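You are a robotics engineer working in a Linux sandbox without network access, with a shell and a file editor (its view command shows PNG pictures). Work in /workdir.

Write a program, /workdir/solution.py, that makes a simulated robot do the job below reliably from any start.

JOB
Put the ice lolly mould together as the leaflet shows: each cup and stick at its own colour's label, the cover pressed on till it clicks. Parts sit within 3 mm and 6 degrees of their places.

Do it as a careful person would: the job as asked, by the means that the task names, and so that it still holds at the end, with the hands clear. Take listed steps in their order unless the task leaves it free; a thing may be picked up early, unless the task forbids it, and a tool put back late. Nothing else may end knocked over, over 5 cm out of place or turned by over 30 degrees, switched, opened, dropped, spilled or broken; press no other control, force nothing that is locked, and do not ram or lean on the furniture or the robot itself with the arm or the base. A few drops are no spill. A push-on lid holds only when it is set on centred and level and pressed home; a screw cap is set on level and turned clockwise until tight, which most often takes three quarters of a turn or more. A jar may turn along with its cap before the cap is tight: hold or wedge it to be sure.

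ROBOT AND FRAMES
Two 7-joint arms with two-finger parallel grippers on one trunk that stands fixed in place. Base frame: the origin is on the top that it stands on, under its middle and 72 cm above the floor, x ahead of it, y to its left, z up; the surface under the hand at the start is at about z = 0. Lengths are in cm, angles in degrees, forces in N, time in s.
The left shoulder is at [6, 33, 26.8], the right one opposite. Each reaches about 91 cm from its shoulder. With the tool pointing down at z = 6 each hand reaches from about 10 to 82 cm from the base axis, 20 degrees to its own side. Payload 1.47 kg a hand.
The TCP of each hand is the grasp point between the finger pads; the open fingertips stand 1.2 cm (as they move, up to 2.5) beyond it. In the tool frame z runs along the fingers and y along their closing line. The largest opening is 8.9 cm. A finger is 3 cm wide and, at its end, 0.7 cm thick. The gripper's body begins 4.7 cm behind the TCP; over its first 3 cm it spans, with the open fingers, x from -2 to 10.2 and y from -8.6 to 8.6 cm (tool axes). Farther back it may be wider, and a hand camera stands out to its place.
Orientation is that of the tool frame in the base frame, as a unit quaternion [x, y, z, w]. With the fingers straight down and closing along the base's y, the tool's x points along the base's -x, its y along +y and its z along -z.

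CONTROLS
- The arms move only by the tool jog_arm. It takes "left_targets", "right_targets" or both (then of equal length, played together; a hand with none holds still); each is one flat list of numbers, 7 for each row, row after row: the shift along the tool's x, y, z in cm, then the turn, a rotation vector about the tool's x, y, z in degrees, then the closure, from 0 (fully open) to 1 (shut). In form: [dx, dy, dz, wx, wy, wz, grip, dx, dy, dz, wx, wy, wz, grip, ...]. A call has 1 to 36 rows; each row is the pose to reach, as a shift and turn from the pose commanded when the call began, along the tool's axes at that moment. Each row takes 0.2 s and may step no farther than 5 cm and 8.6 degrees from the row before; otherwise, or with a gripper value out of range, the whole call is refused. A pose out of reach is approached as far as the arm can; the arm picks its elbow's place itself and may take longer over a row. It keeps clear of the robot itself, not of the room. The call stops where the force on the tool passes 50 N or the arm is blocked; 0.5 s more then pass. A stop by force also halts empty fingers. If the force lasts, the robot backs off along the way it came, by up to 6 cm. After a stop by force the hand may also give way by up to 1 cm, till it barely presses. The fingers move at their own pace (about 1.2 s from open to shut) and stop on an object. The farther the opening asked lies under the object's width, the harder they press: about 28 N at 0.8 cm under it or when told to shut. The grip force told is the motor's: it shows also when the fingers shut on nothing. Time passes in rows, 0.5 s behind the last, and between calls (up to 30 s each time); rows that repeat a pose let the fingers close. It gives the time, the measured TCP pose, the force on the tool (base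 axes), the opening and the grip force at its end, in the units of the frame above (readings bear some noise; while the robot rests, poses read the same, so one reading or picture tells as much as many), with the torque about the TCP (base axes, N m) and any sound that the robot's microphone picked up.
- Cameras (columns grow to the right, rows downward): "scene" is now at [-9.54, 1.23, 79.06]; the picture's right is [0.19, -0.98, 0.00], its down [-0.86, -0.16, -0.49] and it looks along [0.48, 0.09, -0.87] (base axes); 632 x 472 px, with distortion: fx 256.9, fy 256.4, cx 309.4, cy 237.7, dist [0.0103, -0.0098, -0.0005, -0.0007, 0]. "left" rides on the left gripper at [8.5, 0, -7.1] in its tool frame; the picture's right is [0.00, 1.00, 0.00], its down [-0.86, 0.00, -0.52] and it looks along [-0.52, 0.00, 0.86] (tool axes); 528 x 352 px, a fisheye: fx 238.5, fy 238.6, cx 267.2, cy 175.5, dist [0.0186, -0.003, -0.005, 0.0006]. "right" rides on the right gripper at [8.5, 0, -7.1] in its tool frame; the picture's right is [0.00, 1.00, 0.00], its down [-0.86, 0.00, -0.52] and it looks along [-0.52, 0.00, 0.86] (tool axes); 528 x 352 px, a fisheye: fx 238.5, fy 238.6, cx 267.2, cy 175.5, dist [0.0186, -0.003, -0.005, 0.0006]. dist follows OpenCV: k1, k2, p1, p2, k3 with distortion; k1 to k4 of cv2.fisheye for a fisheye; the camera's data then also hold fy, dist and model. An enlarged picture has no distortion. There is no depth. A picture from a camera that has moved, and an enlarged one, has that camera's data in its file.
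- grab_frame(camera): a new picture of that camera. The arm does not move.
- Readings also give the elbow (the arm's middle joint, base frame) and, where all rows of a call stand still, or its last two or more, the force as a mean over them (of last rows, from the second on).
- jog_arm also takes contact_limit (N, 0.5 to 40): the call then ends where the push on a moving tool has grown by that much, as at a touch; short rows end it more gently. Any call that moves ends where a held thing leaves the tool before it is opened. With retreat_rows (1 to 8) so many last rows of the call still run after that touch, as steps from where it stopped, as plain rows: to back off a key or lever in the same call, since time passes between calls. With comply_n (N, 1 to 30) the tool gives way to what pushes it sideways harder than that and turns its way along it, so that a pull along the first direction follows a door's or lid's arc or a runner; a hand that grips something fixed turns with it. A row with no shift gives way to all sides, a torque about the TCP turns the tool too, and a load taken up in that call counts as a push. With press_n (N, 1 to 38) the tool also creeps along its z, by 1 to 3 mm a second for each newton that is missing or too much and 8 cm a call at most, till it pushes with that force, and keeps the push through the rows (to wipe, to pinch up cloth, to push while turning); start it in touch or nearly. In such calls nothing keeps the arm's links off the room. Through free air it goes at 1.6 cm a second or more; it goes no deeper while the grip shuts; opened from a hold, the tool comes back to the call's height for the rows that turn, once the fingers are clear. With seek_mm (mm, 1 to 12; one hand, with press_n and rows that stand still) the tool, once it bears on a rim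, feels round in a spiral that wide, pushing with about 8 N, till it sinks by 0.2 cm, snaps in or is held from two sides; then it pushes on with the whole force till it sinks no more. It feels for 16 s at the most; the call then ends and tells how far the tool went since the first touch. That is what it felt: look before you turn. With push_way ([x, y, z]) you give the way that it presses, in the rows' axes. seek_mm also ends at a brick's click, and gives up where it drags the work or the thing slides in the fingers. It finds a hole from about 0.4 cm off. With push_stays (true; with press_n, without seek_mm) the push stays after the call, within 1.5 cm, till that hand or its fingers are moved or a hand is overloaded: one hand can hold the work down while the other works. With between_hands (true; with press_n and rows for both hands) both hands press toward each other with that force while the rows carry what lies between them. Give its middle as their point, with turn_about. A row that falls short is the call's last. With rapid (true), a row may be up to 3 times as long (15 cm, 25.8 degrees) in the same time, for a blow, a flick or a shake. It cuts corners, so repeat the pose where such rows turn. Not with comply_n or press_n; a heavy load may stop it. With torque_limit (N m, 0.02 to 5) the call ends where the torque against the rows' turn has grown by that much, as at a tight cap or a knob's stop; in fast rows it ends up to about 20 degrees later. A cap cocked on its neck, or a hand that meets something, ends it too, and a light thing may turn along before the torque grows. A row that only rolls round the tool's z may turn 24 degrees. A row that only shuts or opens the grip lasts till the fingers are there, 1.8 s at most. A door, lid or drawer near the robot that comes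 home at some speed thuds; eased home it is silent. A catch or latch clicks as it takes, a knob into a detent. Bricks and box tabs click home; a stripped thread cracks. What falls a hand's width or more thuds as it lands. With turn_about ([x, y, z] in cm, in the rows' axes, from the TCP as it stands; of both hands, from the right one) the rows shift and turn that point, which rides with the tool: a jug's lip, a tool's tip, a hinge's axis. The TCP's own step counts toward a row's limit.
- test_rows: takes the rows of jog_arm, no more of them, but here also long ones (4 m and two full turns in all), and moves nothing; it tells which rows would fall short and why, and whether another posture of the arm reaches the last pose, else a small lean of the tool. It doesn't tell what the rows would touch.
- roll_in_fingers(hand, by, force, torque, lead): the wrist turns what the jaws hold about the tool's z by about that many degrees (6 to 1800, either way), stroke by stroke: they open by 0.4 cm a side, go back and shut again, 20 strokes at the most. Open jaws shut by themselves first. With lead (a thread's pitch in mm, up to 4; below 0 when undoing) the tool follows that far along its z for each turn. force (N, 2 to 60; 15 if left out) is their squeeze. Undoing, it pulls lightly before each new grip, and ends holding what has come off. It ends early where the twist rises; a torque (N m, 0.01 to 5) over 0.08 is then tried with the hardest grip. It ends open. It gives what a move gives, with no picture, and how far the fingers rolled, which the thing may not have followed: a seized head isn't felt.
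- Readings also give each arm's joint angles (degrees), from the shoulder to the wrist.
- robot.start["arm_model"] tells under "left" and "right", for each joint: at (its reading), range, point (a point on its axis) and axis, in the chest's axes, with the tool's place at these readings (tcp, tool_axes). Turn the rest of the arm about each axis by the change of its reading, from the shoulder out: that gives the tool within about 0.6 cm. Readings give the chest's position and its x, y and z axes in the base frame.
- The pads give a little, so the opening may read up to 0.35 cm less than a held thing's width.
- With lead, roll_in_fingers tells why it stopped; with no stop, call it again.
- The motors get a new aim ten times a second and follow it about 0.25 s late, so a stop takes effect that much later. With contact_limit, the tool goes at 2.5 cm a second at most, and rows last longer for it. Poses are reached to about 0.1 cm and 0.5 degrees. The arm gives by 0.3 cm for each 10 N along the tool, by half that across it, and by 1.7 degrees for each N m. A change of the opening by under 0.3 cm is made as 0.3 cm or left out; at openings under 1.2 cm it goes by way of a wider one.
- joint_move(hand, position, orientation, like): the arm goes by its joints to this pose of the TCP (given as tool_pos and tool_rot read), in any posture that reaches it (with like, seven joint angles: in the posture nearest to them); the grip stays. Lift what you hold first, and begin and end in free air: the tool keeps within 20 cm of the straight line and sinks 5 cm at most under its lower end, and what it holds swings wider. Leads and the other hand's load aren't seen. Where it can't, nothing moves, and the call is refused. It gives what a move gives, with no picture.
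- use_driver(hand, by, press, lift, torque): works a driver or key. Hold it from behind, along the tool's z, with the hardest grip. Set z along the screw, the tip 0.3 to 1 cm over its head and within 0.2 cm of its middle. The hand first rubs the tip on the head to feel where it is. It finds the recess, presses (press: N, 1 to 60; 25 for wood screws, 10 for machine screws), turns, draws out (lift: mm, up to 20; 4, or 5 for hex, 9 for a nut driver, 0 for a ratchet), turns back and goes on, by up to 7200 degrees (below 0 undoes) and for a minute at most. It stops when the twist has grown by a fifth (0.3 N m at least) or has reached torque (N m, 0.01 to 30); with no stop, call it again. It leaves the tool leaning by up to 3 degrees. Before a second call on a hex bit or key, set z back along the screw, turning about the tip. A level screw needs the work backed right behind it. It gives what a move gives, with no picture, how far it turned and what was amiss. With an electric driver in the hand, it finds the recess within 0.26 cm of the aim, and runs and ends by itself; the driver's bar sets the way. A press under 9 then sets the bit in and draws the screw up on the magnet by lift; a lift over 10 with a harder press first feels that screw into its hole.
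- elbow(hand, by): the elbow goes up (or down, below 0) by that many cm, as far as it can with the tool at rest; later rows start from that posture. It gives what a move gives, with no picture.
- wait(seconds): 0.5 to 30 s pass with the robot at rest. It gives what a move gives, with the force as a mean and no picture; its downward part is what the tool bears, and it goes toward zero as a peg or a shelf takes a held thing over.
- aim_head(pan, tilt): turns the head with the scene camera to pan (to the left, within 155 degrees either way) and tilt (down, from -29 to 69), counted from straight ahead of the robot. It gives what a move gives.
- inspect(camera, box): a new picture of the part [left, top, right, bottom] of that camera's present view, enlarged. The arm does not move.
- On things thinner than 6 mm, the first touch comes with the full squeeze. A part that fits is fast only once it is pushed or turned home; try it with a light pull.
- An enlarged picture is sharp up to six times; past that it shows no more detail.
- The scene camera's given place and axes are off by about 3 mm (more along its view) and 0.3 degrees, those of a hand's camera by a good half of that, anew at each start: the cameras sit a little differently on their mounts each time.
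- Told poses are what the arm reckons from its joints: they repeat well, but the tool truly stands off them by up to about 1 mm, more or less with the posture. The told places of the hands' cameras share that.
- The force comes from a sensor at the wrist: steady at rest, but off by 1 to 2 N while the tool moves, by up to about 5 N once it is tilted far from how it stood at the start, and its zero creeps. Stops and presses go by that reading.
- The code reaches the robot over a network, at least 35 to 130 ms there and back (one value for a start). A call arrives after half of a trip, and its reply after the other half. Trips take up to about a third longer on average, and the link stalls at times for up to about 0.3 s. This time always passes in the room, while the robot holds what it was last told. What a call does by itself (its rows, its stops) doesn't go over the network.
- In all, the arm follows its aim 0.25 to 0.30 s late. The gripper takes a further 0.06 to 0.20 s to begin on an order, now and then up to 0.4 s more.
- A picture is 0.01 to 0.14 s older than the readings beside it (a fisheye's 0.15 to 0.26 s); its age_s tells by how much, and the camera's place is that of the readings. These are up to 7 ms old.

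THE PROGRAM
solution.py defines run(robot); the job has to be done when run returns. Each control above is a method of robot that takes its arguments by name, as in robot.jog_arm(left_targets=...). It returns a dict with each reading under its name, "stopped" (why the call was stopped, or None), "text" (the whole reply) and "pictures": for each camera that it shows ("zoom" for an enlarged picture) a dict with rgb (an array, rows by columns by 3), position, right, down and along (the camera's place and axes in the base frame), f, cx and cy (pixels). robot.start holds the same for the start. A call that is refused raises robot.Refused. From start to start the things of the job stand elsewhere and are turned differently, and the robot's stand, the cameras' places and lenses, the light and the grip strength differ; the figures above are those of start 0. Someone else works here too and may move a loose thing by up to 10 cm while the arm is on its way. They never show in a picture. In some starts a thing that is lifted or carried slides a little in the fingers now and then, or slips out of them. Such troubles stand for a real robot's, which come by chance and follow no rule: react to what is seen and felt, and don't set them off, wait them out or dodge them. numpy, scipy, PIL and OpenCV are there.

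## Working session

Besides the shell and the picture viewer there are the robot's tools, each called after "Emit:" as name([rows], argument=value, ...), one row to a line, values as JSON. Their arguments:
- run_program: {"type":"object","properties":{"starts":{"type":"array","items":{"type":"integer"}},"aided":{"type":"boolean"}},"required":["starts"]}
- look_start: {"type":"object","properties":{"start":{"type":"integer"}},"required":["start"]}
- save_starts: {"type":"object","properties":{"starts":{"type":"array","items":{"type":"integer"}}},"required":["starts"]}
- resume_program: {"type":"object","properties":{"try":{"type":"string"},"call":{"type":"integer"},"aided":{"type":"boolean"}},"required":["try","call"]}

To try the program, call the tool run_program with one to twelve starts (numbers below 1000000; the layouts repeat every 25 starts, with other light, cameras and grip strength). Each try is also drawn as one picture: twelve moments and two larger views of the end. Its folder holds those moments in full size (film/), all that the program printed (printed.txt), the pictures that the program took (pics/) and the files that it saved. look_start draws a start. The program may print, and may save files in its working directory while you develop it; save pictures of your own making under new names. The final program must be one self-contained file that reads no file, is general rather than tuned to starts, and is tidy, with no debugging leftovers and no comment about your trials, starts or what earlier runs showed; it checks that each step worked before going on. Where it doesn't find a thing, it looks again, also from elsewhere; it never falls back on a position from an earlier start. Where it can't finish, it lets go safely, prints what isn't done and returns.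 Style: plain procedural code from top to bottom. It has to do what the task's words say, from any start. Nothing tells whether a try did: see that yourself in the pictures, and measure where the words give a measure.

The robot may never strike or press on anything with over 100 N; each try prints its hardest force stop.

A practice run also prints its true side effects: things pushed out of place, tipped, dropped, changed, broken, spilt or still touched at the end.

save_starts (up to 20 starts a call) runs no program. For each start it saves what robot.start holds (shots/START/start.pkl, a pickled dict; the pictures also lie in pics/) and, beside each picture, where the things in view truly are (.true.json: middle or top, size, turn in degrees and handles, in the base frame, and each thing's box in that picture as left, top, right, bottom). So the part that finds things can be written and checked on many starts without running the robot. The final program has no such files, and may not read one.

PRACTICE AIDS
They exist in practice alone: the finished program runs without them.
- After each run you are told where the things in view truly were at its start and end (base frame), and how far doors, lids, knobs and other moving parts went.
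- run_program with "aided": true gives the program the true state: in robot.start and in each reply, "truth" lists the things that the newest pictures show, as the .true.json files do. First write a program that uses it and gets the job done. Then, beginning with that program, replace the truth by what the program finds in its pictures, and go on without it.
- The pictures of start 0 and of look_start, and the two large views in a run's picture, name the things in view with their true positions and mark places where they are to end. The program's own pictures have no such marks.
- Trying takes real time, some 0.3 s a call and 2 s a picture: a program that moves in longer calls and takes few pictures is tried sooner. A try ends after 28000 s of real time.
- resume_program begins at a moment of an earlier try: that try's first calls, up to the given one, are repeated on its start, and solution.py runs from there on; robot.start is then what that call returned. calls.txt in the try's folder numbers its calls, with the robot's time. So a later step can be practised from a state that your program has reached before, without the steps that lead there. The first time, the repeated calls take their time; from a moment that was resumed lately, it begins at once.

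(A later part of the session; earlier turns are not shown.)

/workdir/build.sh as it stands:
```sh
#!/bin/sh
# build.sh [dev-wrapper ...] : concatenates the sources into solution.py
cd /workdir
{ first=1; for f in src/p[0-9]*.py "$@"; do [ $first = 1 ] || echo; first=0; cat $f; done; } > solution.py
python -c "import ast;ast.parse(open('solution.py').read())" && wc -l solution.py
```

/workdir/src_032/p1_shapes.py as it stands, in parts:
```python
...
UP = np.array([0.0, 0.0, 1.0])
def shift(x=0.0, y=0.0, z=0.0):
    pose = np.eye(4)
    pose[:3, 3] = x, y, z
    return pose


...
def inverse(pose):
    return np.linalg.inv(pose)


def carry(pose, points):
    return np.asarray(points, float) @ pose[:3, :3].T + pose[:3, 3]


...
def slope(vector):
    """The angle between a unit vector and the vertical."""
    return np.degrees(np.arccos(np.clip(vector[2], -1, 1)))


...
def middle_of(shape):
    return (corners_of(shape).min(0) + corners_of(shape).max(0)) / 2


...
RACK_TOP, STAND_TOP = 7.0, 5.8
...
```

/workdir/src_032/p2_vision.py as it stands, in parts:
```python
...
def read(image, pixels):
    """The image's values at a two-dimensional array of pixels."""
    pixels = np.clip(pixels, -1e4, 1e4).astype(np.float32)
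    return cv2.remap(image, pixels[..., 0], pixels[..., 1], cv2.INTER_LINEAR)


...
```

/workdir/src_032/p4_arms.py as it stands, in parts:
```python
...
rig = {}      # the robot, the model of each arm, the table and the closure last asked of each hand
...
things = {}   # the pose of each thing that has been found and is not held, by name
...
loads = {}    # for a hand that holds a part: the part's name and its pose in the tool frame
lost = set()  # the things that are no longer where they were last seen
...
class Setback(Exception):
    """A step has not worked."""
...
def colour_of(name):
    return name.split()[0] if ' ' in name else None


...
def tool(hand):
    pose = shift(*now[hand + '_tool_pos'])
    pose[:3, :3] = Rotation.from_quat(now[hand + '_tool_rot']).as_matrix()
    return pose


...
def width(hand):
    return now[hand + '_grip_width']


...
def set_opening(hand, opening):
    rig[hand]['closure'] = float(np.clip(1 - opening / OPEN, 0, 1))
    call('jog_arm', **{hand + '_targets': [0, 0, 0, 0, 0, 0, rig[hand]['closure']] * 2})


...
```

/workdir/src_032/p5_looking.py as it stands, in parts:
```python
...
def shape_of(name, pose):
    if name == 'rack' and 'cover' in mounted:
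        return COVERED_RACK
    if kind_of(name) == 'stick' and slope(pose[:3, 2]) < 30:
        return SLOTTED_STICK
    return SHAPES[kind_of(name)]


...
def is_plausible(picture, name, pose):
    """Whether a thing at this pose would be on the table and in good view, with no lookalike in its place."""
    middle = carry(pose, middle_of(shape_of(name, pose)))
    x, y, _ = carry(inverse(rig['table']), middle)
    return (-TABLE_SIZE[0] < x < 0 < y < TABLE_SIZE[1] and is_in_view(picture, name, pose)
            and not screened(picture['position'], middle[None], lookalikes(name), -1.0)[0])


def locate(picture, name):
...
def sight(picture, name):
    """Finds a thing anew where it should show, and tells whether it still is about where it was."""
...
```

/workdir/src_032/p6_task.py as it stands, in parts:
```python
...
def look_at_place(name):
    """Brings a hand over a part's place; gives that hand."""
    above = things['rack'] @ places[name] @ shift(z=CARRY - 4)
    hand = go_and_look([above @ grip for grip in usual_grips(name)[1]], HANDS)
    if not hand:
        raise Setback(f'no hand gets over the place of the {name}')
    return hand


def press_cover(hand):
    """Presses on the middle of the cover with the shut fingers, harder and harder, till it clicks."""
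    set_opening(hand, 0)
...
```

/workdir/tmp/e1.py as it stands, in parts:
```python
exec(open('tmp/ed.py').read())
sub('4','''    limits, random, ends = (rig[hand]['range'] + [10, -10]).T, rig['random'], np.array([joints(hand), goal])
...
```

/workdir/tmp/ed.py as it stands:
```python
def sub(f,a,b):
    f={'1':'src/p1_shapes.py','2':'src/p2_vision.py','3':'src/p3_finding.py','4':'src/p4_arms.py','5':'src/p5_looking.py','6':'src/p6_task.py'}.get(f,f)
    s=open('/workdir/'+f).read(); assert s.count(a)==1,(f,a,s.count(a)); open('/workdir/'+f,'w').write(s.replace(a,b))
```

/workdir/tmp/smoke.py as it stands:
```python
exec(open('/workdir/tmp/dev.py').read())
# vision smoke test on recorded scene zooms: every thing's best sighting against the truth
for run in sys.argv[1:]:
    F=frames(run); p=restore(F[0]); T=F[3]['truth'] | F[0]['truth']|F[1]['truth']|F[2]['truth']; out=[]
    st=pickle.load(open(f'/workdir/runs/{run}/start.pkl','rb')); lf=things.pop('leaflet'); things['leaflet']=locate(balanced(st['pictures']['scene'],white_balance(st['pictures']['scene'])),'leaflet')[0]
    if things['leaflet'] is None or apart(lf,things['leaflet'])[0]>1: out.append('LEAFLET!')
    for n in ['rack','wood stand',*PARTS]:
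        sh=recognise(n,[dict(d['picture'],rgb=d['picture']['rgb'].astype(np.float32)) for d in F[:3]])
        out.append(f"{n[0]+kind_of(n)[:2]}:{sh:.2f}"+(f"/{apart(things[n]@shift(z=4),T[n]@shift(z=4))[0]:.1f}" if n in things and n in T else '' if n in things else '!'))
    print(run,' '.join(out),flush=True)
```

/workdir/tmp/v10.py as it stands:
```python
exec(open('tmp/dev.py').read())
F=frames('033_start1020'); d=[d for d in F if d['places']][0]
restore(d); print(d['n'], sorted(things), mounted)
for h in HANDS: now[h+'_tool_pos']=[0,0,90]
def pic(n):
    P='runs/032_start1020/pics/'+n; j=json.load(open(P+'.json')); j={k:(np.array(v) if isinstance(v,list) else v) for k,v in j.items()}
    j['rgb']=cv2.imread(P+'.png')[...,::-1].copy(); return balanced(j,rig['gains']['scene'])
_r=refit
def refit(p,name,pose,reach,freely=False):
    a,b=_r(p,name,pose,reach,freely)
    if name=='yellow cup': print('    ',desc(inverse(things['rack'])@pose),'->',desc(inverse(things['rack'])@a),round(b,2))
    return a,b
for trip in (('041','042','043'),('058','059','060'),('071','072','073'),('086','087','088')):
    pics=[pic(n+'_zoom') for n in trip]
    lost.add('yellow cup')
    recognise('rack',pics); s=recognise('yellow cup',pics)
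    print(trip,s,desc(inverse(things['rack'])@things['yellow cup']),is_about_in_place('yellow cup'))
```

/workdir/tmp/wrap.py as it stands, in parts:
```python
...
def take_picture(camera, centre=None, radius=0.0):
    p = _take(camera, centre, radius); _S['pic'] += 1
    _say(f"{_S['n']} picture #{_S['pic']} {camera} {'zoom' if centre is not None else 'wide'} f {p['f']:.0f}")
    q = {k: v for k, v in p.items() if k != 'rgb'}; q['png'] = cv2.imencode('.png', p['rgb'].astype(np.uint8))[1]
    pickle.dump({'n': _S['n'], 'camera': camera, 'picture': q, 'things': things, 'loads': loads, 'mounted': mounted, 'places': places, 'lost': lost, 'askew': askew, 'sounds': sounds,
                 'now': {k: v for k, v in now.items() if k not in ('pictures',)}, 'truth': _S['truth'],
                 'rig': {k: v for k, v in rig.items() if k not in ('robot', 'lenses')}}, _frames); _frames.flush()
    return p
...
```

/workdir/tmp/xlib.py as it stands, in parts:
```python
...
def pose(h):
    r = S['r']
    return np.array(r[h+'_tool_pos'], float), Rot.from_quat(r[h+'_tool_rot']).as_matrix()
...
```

View /workdir/tmp/a.png

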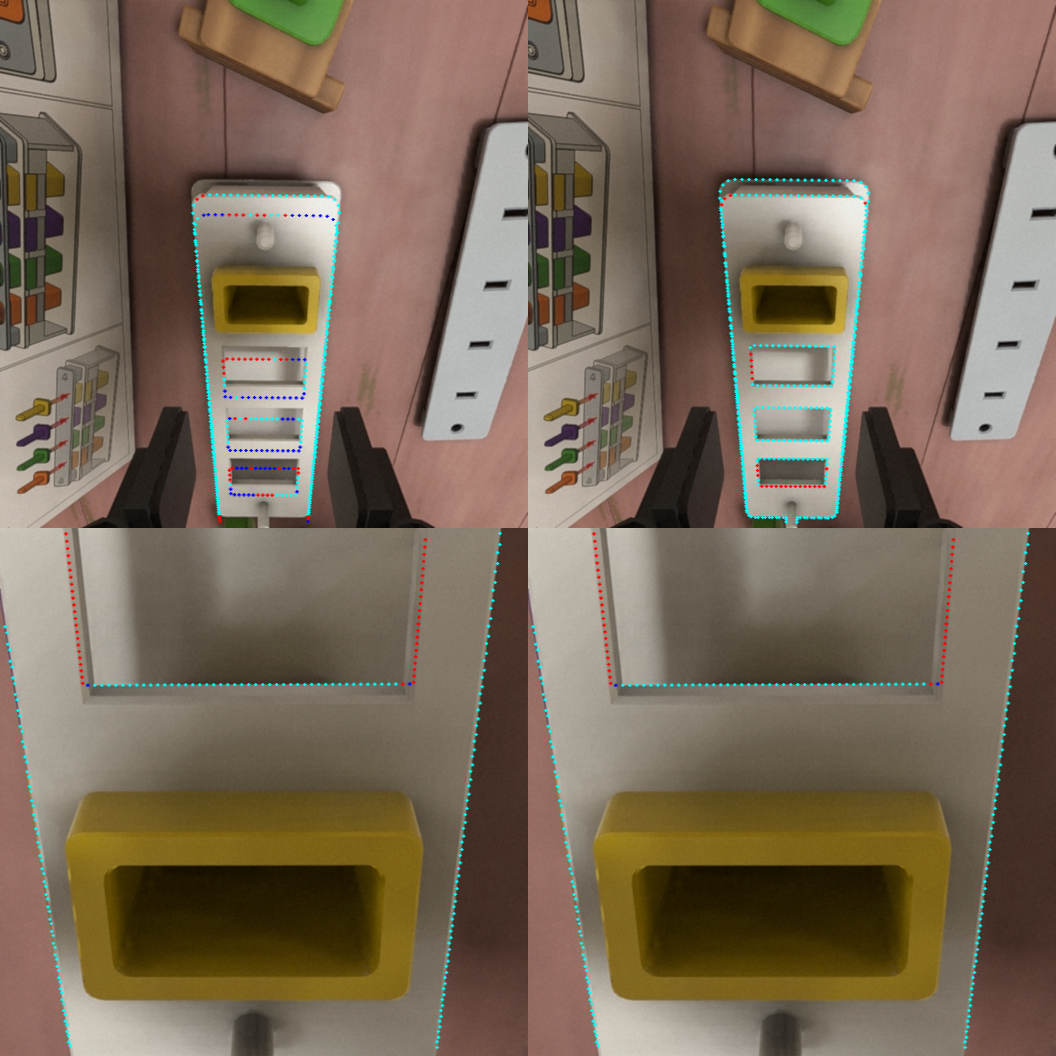

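```bash
cd /workdir && python - <<'E'
exec(open('tmp/ed.py').read())
sub('5','''    """Whether a thing at this pose would be on the table and in good view, with no lookalike in its place."""
    middle = carry(pose, middle_of(shape_of(name, pose)))
    x, y, _ = carry(inverse(rig['table']), middle)
''','''    """Whether a thing at this pose would be on the table and in good view, with no lookalike in its place."""
    middle = carry(pose, middle_of(shape_of(name, pose)))
    if name in places and colour_of(name) and slope(pose[:3, 2]) < 30:
        if (np.abs(carry(inverse(things['rack']), middle)) < (12, 4.4, RACK_TOP)).all():
            return False  # nothing stands within the rack but in its holes
    x, y, _ = carry(inverse(rig['table']), middle)
''')
sub('6','''    """Brings a hand over a part's place; gives that hand."""''','''    """Brings a hand over a part's place and finds the rack from there; gives that hand."""''')
sub('6','''        raise Setback(f'no hand gets over the place of the {name}')
    return hand
''','''        raise Setback(f'no hand gets over the place of the {name}')
    if not sight(take_picture(hand), 'rack'):
        lost.add(name)
        raise Setback('the rack has been moved')
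    return hand
''')
E
cat > tmp/drop5.py <<'E'
# ================= drop test: parts slip while they are lowered into the rack =================
_dropped = []; _slide5 = slide
def slide(hand, goal, pace=2.0, **limits):
    if pace == 0.3 and hand in loads and loads[hand][0] not in _dropped:
        name, held = loads[hand]; _dropped.append(name)
        rnd = _S.setdefault('rnd', np.random.default_rng(int(abs(things['rack'][0, 3]) * 1e4)))
        if rnd.uniform() < (0.9 if name == 'cover' else 0.55):
            full = (tool(hand) - goal)[2, 3]; h = rnd.uniform(0.8, full); aside = 0
            if name.split()[0] in ('yellow', 'purple', 'green') and rnd.uniform() < 0.25: aside, h = -4.6, full
            _slide5(hand, shift(*things['rack'][:3, 0] * aside + h * UP) @ goal, 0.5, contact_limit=3)
            del loads[hand]; things[name] = shift(*(tool(hand) @ held)[:2, 3]); lost.add(name)
            set_opening(hand, width(hand) + 0.8)
            raise Setback(f'TEST DROP of the {name} from {h:.1f} aside {aside}')
    return _slide5(hand, goal, pace, **limits)
E
export OMP_NUM_THREADS=1; python tmp/v10.py | grep "^("; python tmp/smoke.py 029_start303; ./build.sh tmp/wrap.py tmp/drop5.py; grep -n "##\|ASKEW\|locate cover\|locate rack\|---" runs/033_start1020/log.txt | sed -n '/cover/,$p' | cut -c1-170 | sed -n 30,130p
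```

```text
('041', '042', '043') 0.9382716049382716 [6.96 0.01 0.79] yaw 179.50 tilt 0.00 True
('058', '059', '060') 0.9382716049382716 [ 6.91 -0.02  0.79] yaw 179.57 tilt 0.00 True
('071', '072', '073') 0.9135802469135802 [ 6.99 -0.    0.79] yaw 179.76 tilt 0.00 True
('086', '087', '088') 0.9382716049382716 [ 6.96 -0.01  0.79] yaw 179.53 tilt 0.00 True
029_start303 rra:0.90/0.6 wst:0.65 ycu:1.00/1.0 pcu:0.99/0.7 gcu:0.96/0.6 ocu:1.00/1.0 cco:0.83/0.4 yst:1.00/0.7 pst:1.00/0.5 gst:1.00/0.5 ost:0.98/0.6
1860 solution.py
195:--- mount cover
196:--- pick_up cover
200:      locate cover (23.98 -7.32 -0.03 yaw -85.2 tilt 0.0) share 0.86 err 0.18 0.08 -0.03 ang 0.2 truetilt 0 0.8s
201:      locate rack (39.59 -3.48 -0.08 yaw -88.5 tilt 0.1) share 0.80 err 0.19 0.02 -0.08 ang 0.5 truetilt 0 1.8s
211:## Trying again: the cover has slipped out of the fingers.
212:--- mount cover
213:--- survey cover
220:      locate rack (39.47 -2.88 -0.09 yaw -88.3 tilt 0.1) share 0.85 err 0.07 0.62 -0.09 ang 0.4 truetilt 0 1.5s
221:      locate rack (39.48 -2.85 -0.08 yaw -88.5 tilt 0.1) share 0.88 err 0.08 0.65 -0.08 ang 0.5 truetilt 0 1.6s
222:      locate rack (39.47 -2.87 -0.08 yaw -88.5 tilt 0.1) share 0.86 err 0.07 0.63 -0.08 ang 0.5 truetilt 0 1.6s
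225:      locate cover (20.09 -8.16 -0.00 yaw -61.5 tilt 0.0) share 0.89 err -0.01 0.74 -0.00 ang 0.5 truetilt 0 0.5s
226:      locate cover (20.10 -8.16 -0.01 yaw -61.5 tilt 0.0) share 0.88 err 0.00 0.74 -0.01 ang 0.5 truetilt 0 0.6s
227:      locate cover (17.89 -4.17 -0.00 yaw -61.2 tilt 0.0) share 0.63 err -2.21 4.73 -0.00 ang 0.8 truetilt 0 0.3s
237:--- pick_up cover
243:      locate cover (20.27 -8.76 -0.04 yaw -61.5 tilt 0.0) share 0.82 err 0.17 0.14 -0.04 ang 0.5 truetilt 0 0.8s
244:      locate rack (39.56 -3.47 -0.10 yaw -88.3 tilt 0.1) share 0.79 err 0.16 0.03 -0.10 ang 0.3 truetilt 0 1.7s
254:--- put_in right
256:--- check_grip right right
261:      locate rack (39.61 -3.49 -0.13 yaw -88.4 tilt 0.2) share 0.83 err 0.21 0.01 -0.13 ang 0.4 truetilt 0 1.6s
266:## Trying again: the cover has slipped out of the fingers.
267:--- mount cover
268:--- survey cover
275:      locate rack (39.50 -2.89 -0.13 yaw -88.2 tilt 0.2) share 0.88  1.2s
276:      locate rack (39.51 -2.86 -0.11 yaw -88.4 tilt 0.2) share 0.89  1.7s
277:      locate rack (39.51 -2.86 -0.12 yaw -88.4 tilt 0.2) share 0.89  1.6s
280:      locate cover (38.46 -1.54 6.89 yaw -89.5 tilt 0.2) share 0.68  0.3s
281:      locate cover (24.02 -3.15 1.95 yaw 89.2 tilt 180.0) share 0.98  0.6s
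282:      locate cover (24.03 -3.17 1.94 yaw 89.4 tilt 180.0) share 0.97  0.5s
292:--- pick_up cover
298:      locate cover (24.10 -3.71 1.93 yaw 89.2 tilt 180.0) share 0.94  0.7s
299:      locate rack (39.55 -3.52 -0.10 yaw -88.6 tilt 0.2) share 0.77  1.4s
310:--- hand_over right
320:--- check_grip right left
359:--- put_in left
366:## Trying again: the cover has slipped out of the fingers.
367:--- mount cover
368:--- survey cover
374:      locate rack (39.49 -2.89 -0.11 yaw -88.2 tilt 0.2) share 0.86 err 0.09 0.61 -0.11 ang 0.3 truetilt 0 1.9s
375:      locate rack (39.50 -2.86 -0.09 yaw -88.4 tilt 0.2) share 0.89 err 0.10 0.64 -0.09 ang 0.5 truetilt 0 1.8s
376:      locate rack (39.50 -2.86 -0.09 yaw -88.4 tilt 0.2) share 0.89 err 0.10 0.64 -0.09 ang 0.4 truetilt 0 1.8s
379:      locate cover (38.45 -1.54 6.91 yaw -89.6 tilt 0.2) share 0.68 err 17.15 -4.24 6.91 ang 30.6 truetilt 0 0.2s
380:      locate cover (21.25 3.45 -0.00 yaw -59.2 tilt 0.0) share 0.88 err -0.05 0.75 -0.00 ang 0.2 truetilt 0 0.6s
381:      locate cover (21.24 3.45 -0.00 yaw -59.3 tilt 0.0) share 0.87 err -0.06 0.75 -0.00 ang 0.3 truetilt 0 0.9s
394:      locate cover (21.46 2.64 -0.02 yaw -59.1 tilt 0.0) share 0.92 err 0.16 -0.06 -0.02 ang 0.1 truetilt 0 0.9s
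395:      ASKEW cover views 2 (21.44 2.62 0.06 yaw 121.1 tilt 2.0) share 0.92 err 0.14 -0.08 0.06 ang 2.0 truetilt 0 0.9s
396:--- pick_up cover
404:      locate cover (21.27 2.82 -0.04 yaw -59.3 tilt 0.0) share 0.91 err -0.03 0.12 -0.04 ang 0.3 truetilt 0 0.4s
405:      locate rack (39.56 -3.51 -0.08 yaw -88.5 tilt 0.2) share 0.71 err 0.16 -0.01 -0.08 ang 0.5 truetilt 0 2.1s
415:## Trying again: the cover has slipped out of the fingers.
417:--- mount cover
418:--- survey cover
425:      locate rack (39.48 -2.89 -0.09 yaw -88.2 tilt 0.2) share 0.86 err 0.08 0.61 -0.09 ang 0.3 truetilt 0 1.5s
426:      locate rack (39.49 -2.86 -0.07 yaw -88.5 tilt 0.2) share 0.89 err 0.09 0.64 -0.07 ang 0.5 truetilt 0 1.9s
427:      locate rack (39.48 -2.86 -0.08 yaw -88.4 tilt 0.2) share 0.86 err 0.08 0.64 -0.08 ang 0.5 truetilt 0 2.0s
430:      locate cover (38.41 -1.54 6.93 yaw -89.6 tilt 0.2) share 0.71 err 18.11 -3.54 6.93 ang 37.6 truetilt 0 0.5s
431:      locate cover (20.28 2.73 -0.00 yaw -52.3 tilt 0.0) share 0.90 err -0.02 0.73 -0.00 ang 0.3 truetilt 0 0.7s
432:      locate cover (20.27 2.73 -0.00 yaw -52.3 tilt 0.0) share 0.91 err -0.03 0.73 -0.00 ang 0.3 truetilt 0 0.9s
445:      locate cover (20.31 2.10 -0.01 yaw -52.2 tilt 0.0) share 0.99 err 0.01 0.10 -0.01 ang 0.2 truetilt 0 0.5s
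446:      ASKEW cover views 2 None share 0.00  0.2s
447:--- pick_up cover
452:      locate cover (20.37 2.11 -0.03 yaw -52.3 tilt 0.0) share 0.85 err 0.07 0.11 -0.03 ang 0.3 truetilt 0 0.4s
453:      locate rack (39.74 -3.55 -0.07 yaw -88.6 tilt 0.2) share 0.72 err 0.34 -0.05 -0.07 ang 0.6 truetilt 0 2.1s
463:--- put_in left
466:--- check_grip left left
501:      locate rack (39.55 -3.54 -0.03 yaw -88.5 tilt 0.2) share 0.78 err 0.15 -0.04 -0.03 ang 0.5 truetilt 0 1.5s
510:--- press_cover left
518:--- mount yellow stick
519:--- pick_up yellow stick
537:--- put_in left
540:--- check_grip left left
545:      locate rack (39.85 -3.79 0.01 yaw -88.5 tilt 0.2) share 0.82 err 0.25 -0.09 0.01 ang 0.5 truetilt 0 1.3s
555:--- check_place left yellow stick
559:--- mount purple stick
560:--- pick_up purple stick
582:--- hand_over right
589:--- check_grip right left
598:--- put_in left
606:--- check_grip left left
611:      locate rack (39.86 -3.82 0.01 yaw -88.5 tilt 0.0) share 0.85 err 0.26 -0.02 0.01 ang 0.5 truetilt 0 2.3s
621:--- check_place left purple stick
625:--- mount green stick
626:--- pick_up green stick
632:      locate rack (39.86 -4.09 -0.02 yaw -88.7 tilt 0.0) share 0.80 err 0.16 -0.29 -0.02 ang 0.3 truetilt 0 2.6s
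643:--- put_in left
645:--- check_grip left left
650:      locate rack (39.88 -4.00 -0.01 yaw -88.5 tilt 0.0) share 0.87 err 0.18 -0.20 -0.01 ang 0.5 truetilt 0 2.6s
660:--- check_place left green stick
664:--- mount orange stick
665:--- pick_up orange stick
684:--- put_in right
686:--- check_grip right right
691:      locate rack (39.85 -3.75 -0.08 yaw -88.6 tilt 0.1) share 0.89 err 0.15 0.05 -0.08 ang 0.4 truetilt 0 2.9s
701:--- check_place right orange stick
709:## mounted 9 pictures 85 real 788 sim 683.4
```

Emit:
run_program(starts=[500,501,506,509,514,520], aided=true)

```text
start 500: the program ran to its end; ended at 580 s after 318 calls; force stops 0; side effects: none; picture: runs/034_start500/film.png
truly, at the start (base frame, cm): ice lolly rack middle [39.6, 9.4, 4.7], turned -15.0 degrees; orange lolly cup middle [30.8, 51.3, 3.8], turned 3.0 degrees; orange lolly stick middle [49.6, -16.6, 5.2], turned -85.0 degrees; green lolly cup middle [35.7, 40.4, 3.8], turned 168.0 degrees; green lolly stick middle [26.2, -8.2, 1.6], turned 28.0 degrees; purple lolly cup middle [26.6, 35.5, 3.8], turned 107.0 degrees; purple lolly stick middle [50.0, -21.6, 5.2], turned -85.0 degrees; yellow lolly cup middle [48.7, 35.9, 3.8], turned 180.0 degrees; yellow lolly stick middle [49.2, -11.6, 5.2], turned -85.0 degrees; lolly mould cover middle [16.4, 15.6, 1.0], turned 89.0 degrees; wooden drying stand middle [49.4, -14.1, 2.9], turned -85.0 degrees; leaflet middle [64.3, 22.3, 13.3], turned -89.0 degrees
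truly, at the end (base frame, cm): ice lolly rack middle [39.9, 9.4, 4.7], turned -15.0 degrees; orange lolly cup middle [33.3, 11.1, 4.6], turned -15.0 degrees; orange lolly stick middle [33.3, 11.1, 8.4], turned -17.0 degrees; green lolly cup middle [37.7, 9.9, 4.6], turned 165.0 degrees; green lolly stick middle [37.7, 9.9, 8.4], turned -15.0 degrees; purple lolly cup middle [42.1, 8.8, 4.6], turned 165.0 degrees; purple lolly stick middle [42.2, 8.7, 8.4], turned -15.0 degrees; yellow lolly cup middle [46.5, 7.5, 4.6], turned 166.0 degrees; yellow lolly stick middle [46.5, 7.5, 8.4], turned -15.0 degrees; lolly mould cover middle [39.9, 9.4, 8.0], turned 165.0 degrees
[29] Trying again: TEST DROP of the yellow cup from 5.9 aside 0.
[128] Trying again: TEST DROP of the cover from 2.7 aside 0.
[185] Trying again: TEST DROP of the purple stick from 6.4 aside -4.6.
[254] Trying again: TEST DROP of the green stick from 6.4 aside -4.6.
[303] Trying again: TEST DROP of the orange stick from 4.0 aside 0.
[318] mounted 9 pictures 87 real 730 sim 580.4

start 501: the program ran to its end; ended at 646 s after 354 calls; force stops 0; side effects: none; picture: runs/034_start501/film.png
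truly, at the start (base frame, cm): ice lolly rack middle [38.1, 9.7, 4.7], turned 87.0 degrees; orange lolly cup middle [35.3, 41.9, 3.8], turned 11.0 degrees; orange lolly stick middle [37.5, -18.1, 5.2], turned -83.0 degrees; green lolly cup middle [43.6, 28.3, 3.8], turned 158.0 degrees; green lolly stick middle [36.2, -8.1, 5.2], turned -83.0 degrees; purple lolly cup middle [26.0, 26.4, 3.8], turned -37.0 degrees; purple lolly stick middle [50.5, -33.7, 1.6], turned 53.0 degrees; yellow lolly cup middle [39.4, 52.9, 3.8], turned -43.0 degrees; yellow lolly stick middle [36.8, -13.1, 5.2], turned -83.0 degrees; lolly mould cover middle [19.7, 9.5, 1.0], turned 110.0 degrees; leaflet middle [62.3, 11.4, 13.3], turned -91.0 degrees; wooden drying stand middle [37.2, -15.6, 2.9], turned -83.0 degrees
truly, at the end (base frame, cm): ice lolly rack middle [38.1, 9.8, 4.7], turned 87.0 degrees; orange lolly cup middle [37.7, 2.8, 4.6], turned -93.0 degrees; orange lolly stick middle [37.8, 2.9, 8.4], turned -93.0 degrees; green lolly cup middle [38.0, 7.4, 4.6], turned 87.0 degrees; green lolly stick middle [38.0, 7.6, 8.4], turned -92.0 degrees; purple lolly cup middle [38.2, 12.0, 4.6], turned -93.0 degrees; purple lolly stick middle [38.3, 12.0, 8.4], turned -93.0 degrees; yellow lolly cup middle [38.4, 16.6, 4.6], turned -93.0 degrees; yellow lolly stick middle [38.4, 16.7, 8.4], turned -93.0 degrees; lolly mould cover middle [38.1, 9.8, 8.0], turned 87.0 degrees
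[35] Trying again: TEST DROP of the yellow cup from 5.7 aside 0.
[127] Trying again: TEST DROP of the cover from 3.1 aside 0.
[210] Trying again: TEST DROP of the purple stick from 6.4 aside -4.6.
[221] Trying again: the purple stick is not where it was.
[232] Trying again: the purple stick is not where it was.
[251] Trying again: the fingers closed to 2.21 cm on the purple stick.
[321] Trying again: TEST DROP of the green stick from 5.3 aside 0.
[354] mounted 9 pictures 97 real 792 sim 645.8

start 506: the program ran to its end; ended at 454 s after 254 calls; force stops 0; side effects: none; picture: runs/034_start506/film.png
truly, at the start (base frame, cm): ice lolly rack middle [28.4, -8.1, 4.7], turned -137.0 degrees; orange lolly cup middle [42.8, 30.9, 3.8], turned -103.0 degrees; orange lolly stick middle [4.3, -13.7, 5.2], turned -139.0 degrees; green lolly cup middle [42.6, 7.3, 3.8], turned 42.0 degrees; green lolly stick middle [11.9, -7.2, 5.2], turned -139.0 degrees; purple lolly cup middle [36.3, 22.5, 3.8], turned -175.0 degrees; yellow lolly cup middle [47.2, 19.7, 3.8], turned 41.0 degrees; yellow lolly stick middle [8.1, -10.5, 5.2], turned -139.0 degrees; lolly mould cover middle [14.8, 20.6, 1.0], turned 38.0 degrees; leaflet middle [45.7, -15.1, 13.3], turned -136.0 degrees; wooden drying stand middle [6.2, -12.1, 2.9], turned -139.0 degrees
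truly, at the end (base frame, cm): ice lolly rack middle [28.3, -8.4, 4.7], turned -137.0 degrees; orange lolly cup middle [33.4, -3.7, 4.6], turned -137.0 degrees; orange lolly stick middle [33.3, -3.7, 8.4], turned -136.0 degrees; green lolly cup middle [30.1, -6.8, 4.6], turned 43.0 degrees; green lolly stick middle [30.0, -6.8, 8.4], turned 42.0 degrees; purple lolly cup middle [26.6, -10.0, 4.6], turned -137.0 degrees; purple lolly stick middle [26.7, -10.0, 8.4], turned -137.0 degrees; yellow lolly cup middle [23.2, -13.1, 4.6], turned 43.0 degrees; yellow lolly stick middle [23.2, -13.0, 8.4], turned -137.0 degrees; lolly mould cover middle [28.3, -8.4, 8.0], turned 43.0 degrees
[52] Trying again: TEST DROP of the purple cup from 1.6 aside 0.
[129] Trying again: TEST DROP of the cover from 1.4 aside 0.
[169] Trying again: TEST DROP of the yellow stick from 0.9 aside 0.
[254] mounted 9 pictures 70 real 602 sim 453.7

start 509: the program ran to its end; ended at 599 s after 329 calls; force stops 0; side effects: none; picture: runs/034_start509/film.png
truly, at the start (base frame, cm): ice lolly rack middle [41.3, -3.4, 4.7], turned -88.0 degrees; orange lolly cup middle [23.7, 35.1, 3.8], turned 21.0 degrees; orange lolly stick middle [43.0, -35.8, 5.2], turned -76.0 degrees; green lolly cup middle [41.8, 16.9, 3.8], turned 77.0 degrees; green lolly stick middle [40.6, -26.1, 5.2], turned -76.0 degrees; purple lolly cup middle [27.3, 22.0, 3.8], turned -64.0 degrees; purple lolly stick middle [24.8, -36.3, 1.6], turned -111.0 degrees; yellow lolly cup middle [42.8, 30.2, 3.8], turned 169.0 degrees; yellow lolly stick middle [41.8, -31.0, 5.2], turned -76.0 degrees; lolly mould cover middle [21.8, 1.2, 1.0], turned -139.0 degrees; leaflet middle [62.5, -10.8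, 13.3], turned -83.0 degrees; wooden drying stand middle [42.4, -33.4, 2.9], turned -76.0 degrees
truly, at the end (base frame, cm): ice lolly rack middle [41.5, -3.6, 4.7], turned -88.0 degrees; orange lolly cup middle [41.4, 3.3, 4.6], turned -88.0 degrees; orange lolly stick middle [41.3, 3.3, 8.4], turned -88.0 degrees; green lolly cup middle [41.5, -1.3, 4.6], turned 92.0 degrees; green lolly stick middle [41.4, -1.3, 8.4], turned -84.0 degrees; purple lolly cup middle [41.6, -5.9, 4.6], turned -89.0 degrees; purple lolly stick middle [41.5, -5.9, 8.4], turned 92.0 degrees; yellow lolly cup middle [41.7, -10.5, 4.6], turned 92.0 degrees; yellow lolly stick middle [41.6, -10.5, 8.4], turned -88.0 degrees; lolly mould cover middle [41.5, -3.6, 8.0], turned -88.0 degrees
[30] Trying again: TEST DROP of the yellow cup from 3.3 aside 0.
[56] Trying again: the purple cup has to be gripped anew to reach its place.
[101] Trying again: TEST DROP of the green cup from 6.7 aside 0.
[133] Trying again: TEST DROP of the orange cup from 2.8 aside 0.
[200] Trying again: the purple stick or a thing near it has been moved.
[239] Trying again: TEST DROP of the purple stick from 6.4 aside -4.6.
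[290] Trying again: TEST DROP of the green stick from 5.4 aside 0.
[329] mounted 9 pictures 89 real 755 sim 598.5

start 514: the program ran to its end; ended at 489 s after 269 calls; force stops 0; side effects: none; picture: runs/034_start514/film.png
truly, at the start (base frame, cm): ice lolly rack middle [42.1, -16.5, 4.7], turned -88.0 degrees; orange lolly cup middle [29.7, 8.5, 3.8], turned -98.0 degrees; orange lolly stick middle [37.5, -47.2, 5.2], turned -60.0 degrees; green lolly cup middle [61.5, 12.3, 3.8], turned -14.0 degrees; green lolly stick middle [32.6, -38.5, 5.2], turned -60.0 degrees; purple lolly cup middle [37.8, 9.8, 3.8], turned -65.0 degrees; purple lolly stick middle [40.0, -51.6, 5.2], turned -60.0 degrees; yellow lolly cup middle [54.3, 24.8, 3.8], turned 126.0 degrees; yellow lolly stick middle [35.0, -42.9, 5.2], turned -60.0 degrees; lolly mould cover middle [24.9, -9.4, 1.0], turned -92.0 degrees; wooden drying stand middle [36.3, -45.0, 2.9], turned -60.0 degrees; leaflet middle [60.6, -23.7, 13.3], turned -89.0 degrees
truly, at the end (base frame, cm): ice lolly rack middle [42.1, -16.5, 4.7], turned -88.0 degrees; orange lolly cup middle [41.8, -9.6, 4.6], turned -88.0 degrees; orange lolly stick middle [41.8, -9.6, 8.4], turned -88.0 degrees; green lolly cup middle [42.0, -14.3, 4.6], turned -88.0 degrees; green lolly stick middle [42.0, -14.2, 8.4], turned -88.0 degrees; purple lolly cup middle [42.2, -18.8, 4.6], turned -88.0 degrees; purple lolly stick middle [42.1, -18.8, 8.4], turned -88.0 degrees; yellow lolly cup middle [42.3, -23.4, 4.6], turned 92.0 degrees; yellow lolly stick middle [42.3, -23.4, 8.4], turned -88.0 degrees; lolly mould cover middle [42.1, -16.5, 8.0], turned 92.0 degrees
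[96] Trying again: TEST DROP of the orange cup from 0.9 aside 0.
[114] Trying again: the cover has been moved.
[169] Trying again: TEST DROP of the yellow stick from 6.4 aside -4.6.
[234] Trying again: TEST DROP of the green stick from 3.8 aside 0.
[269] mounted 9 pictures 80 real 642 sim 488.8

start 520: the program ran to its end; ended at 543 s after 302 calls; force stops 0; side effects: none; picture: runs/034_start520/film.png
truly, at the start (base frame, cm): ice lolly rack middle [39.4, -3.3, 4.7], turned -88.0 degrees; orange lolly cup middle [23.8, 28.8, 3.8], turned -148.0 degrees; orange lolly stick middle [36.1, -32.5, 5.2], turned -109.0 degrees; green lolly cup middle [41.3, 17.5, 3.8], turned -168.0 degrees; green lolly stick middle [39.4, -23.1, 5.2], turned -109.0 degrees; purple lolly cup middle [33.7, 21.5, 3.8], turned -130.0 degrees; purple lolly stick middle [36.8, -46.3, 1.6], turned -176.0 degrees; yellow lolly cup middle [52.5, 28.6, 3.8], turned -107.0 degrees; yellow lolly stick middle [37.8, -27.8, 5.2], turned -109.0 degrees; lolly mould cover middle [23.8, -7.4, 1.0], turned -85.0 degrees; leaflet middle [58.7, -13.1, 13.3], turned -96.0 degrees; wooden drying stand middle [37.0, -30.2, 2.9], turned -109.0 degrees
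truly, at the end (base frame, cm): ice lolly rack middle [39.6, -3.5, 4.7], turned -88.0 degrees; orange lolly cup middle [39.3, 3.4, 4.6], turned 92.0 degrees; orange lolly stick middle [39.3, 3.4, 8.4], turned -88.0 degrees; green lolly cup middle [39.5, -1.2, 4.6], turned 92.0 degrees; green lolly stick middle [39.5, -1.2, 8.4], turned -88.0 degrees; purple lolly cup middle [39.6, -5.8, 4.6], turned -88.0 degrees; purple lolly stick middle [39.6, -5.9, 8.4], turned -88.0 degrees; yellow lolly cup middle [39.8, -10.4, 4.6], turned -88.0 degrees; yellow lolly stick middle [39.8, -10.4, 8.4], turned -88.0 degrees; lolly mould cover middle [39.6, -3.5, 8.0], turned -88.0 degrees
[50] Trying again: TEST DROP of the purple cup from 1.8 aside 0.
[80] Trying again: TEST DROP of the green cup from 6.3 aside 0.
[114] Trying again: TEST DROP of the orange cup from 1.2 aside 0.
[144] Trying again: TEST DROP of the cover from 2.1 aside 0.
[187] Trying again: TEST DROP of the yellow stick from 3.6 aside 0.
[238] Trying again: TEST DROP of the purple stick from 4.3 aside 0.
[288] Trying again: TEST DROP of the orange stick from 4.5 aside 0.
[302] mounted 9 pictures 88 real 704 sim 543.0
```

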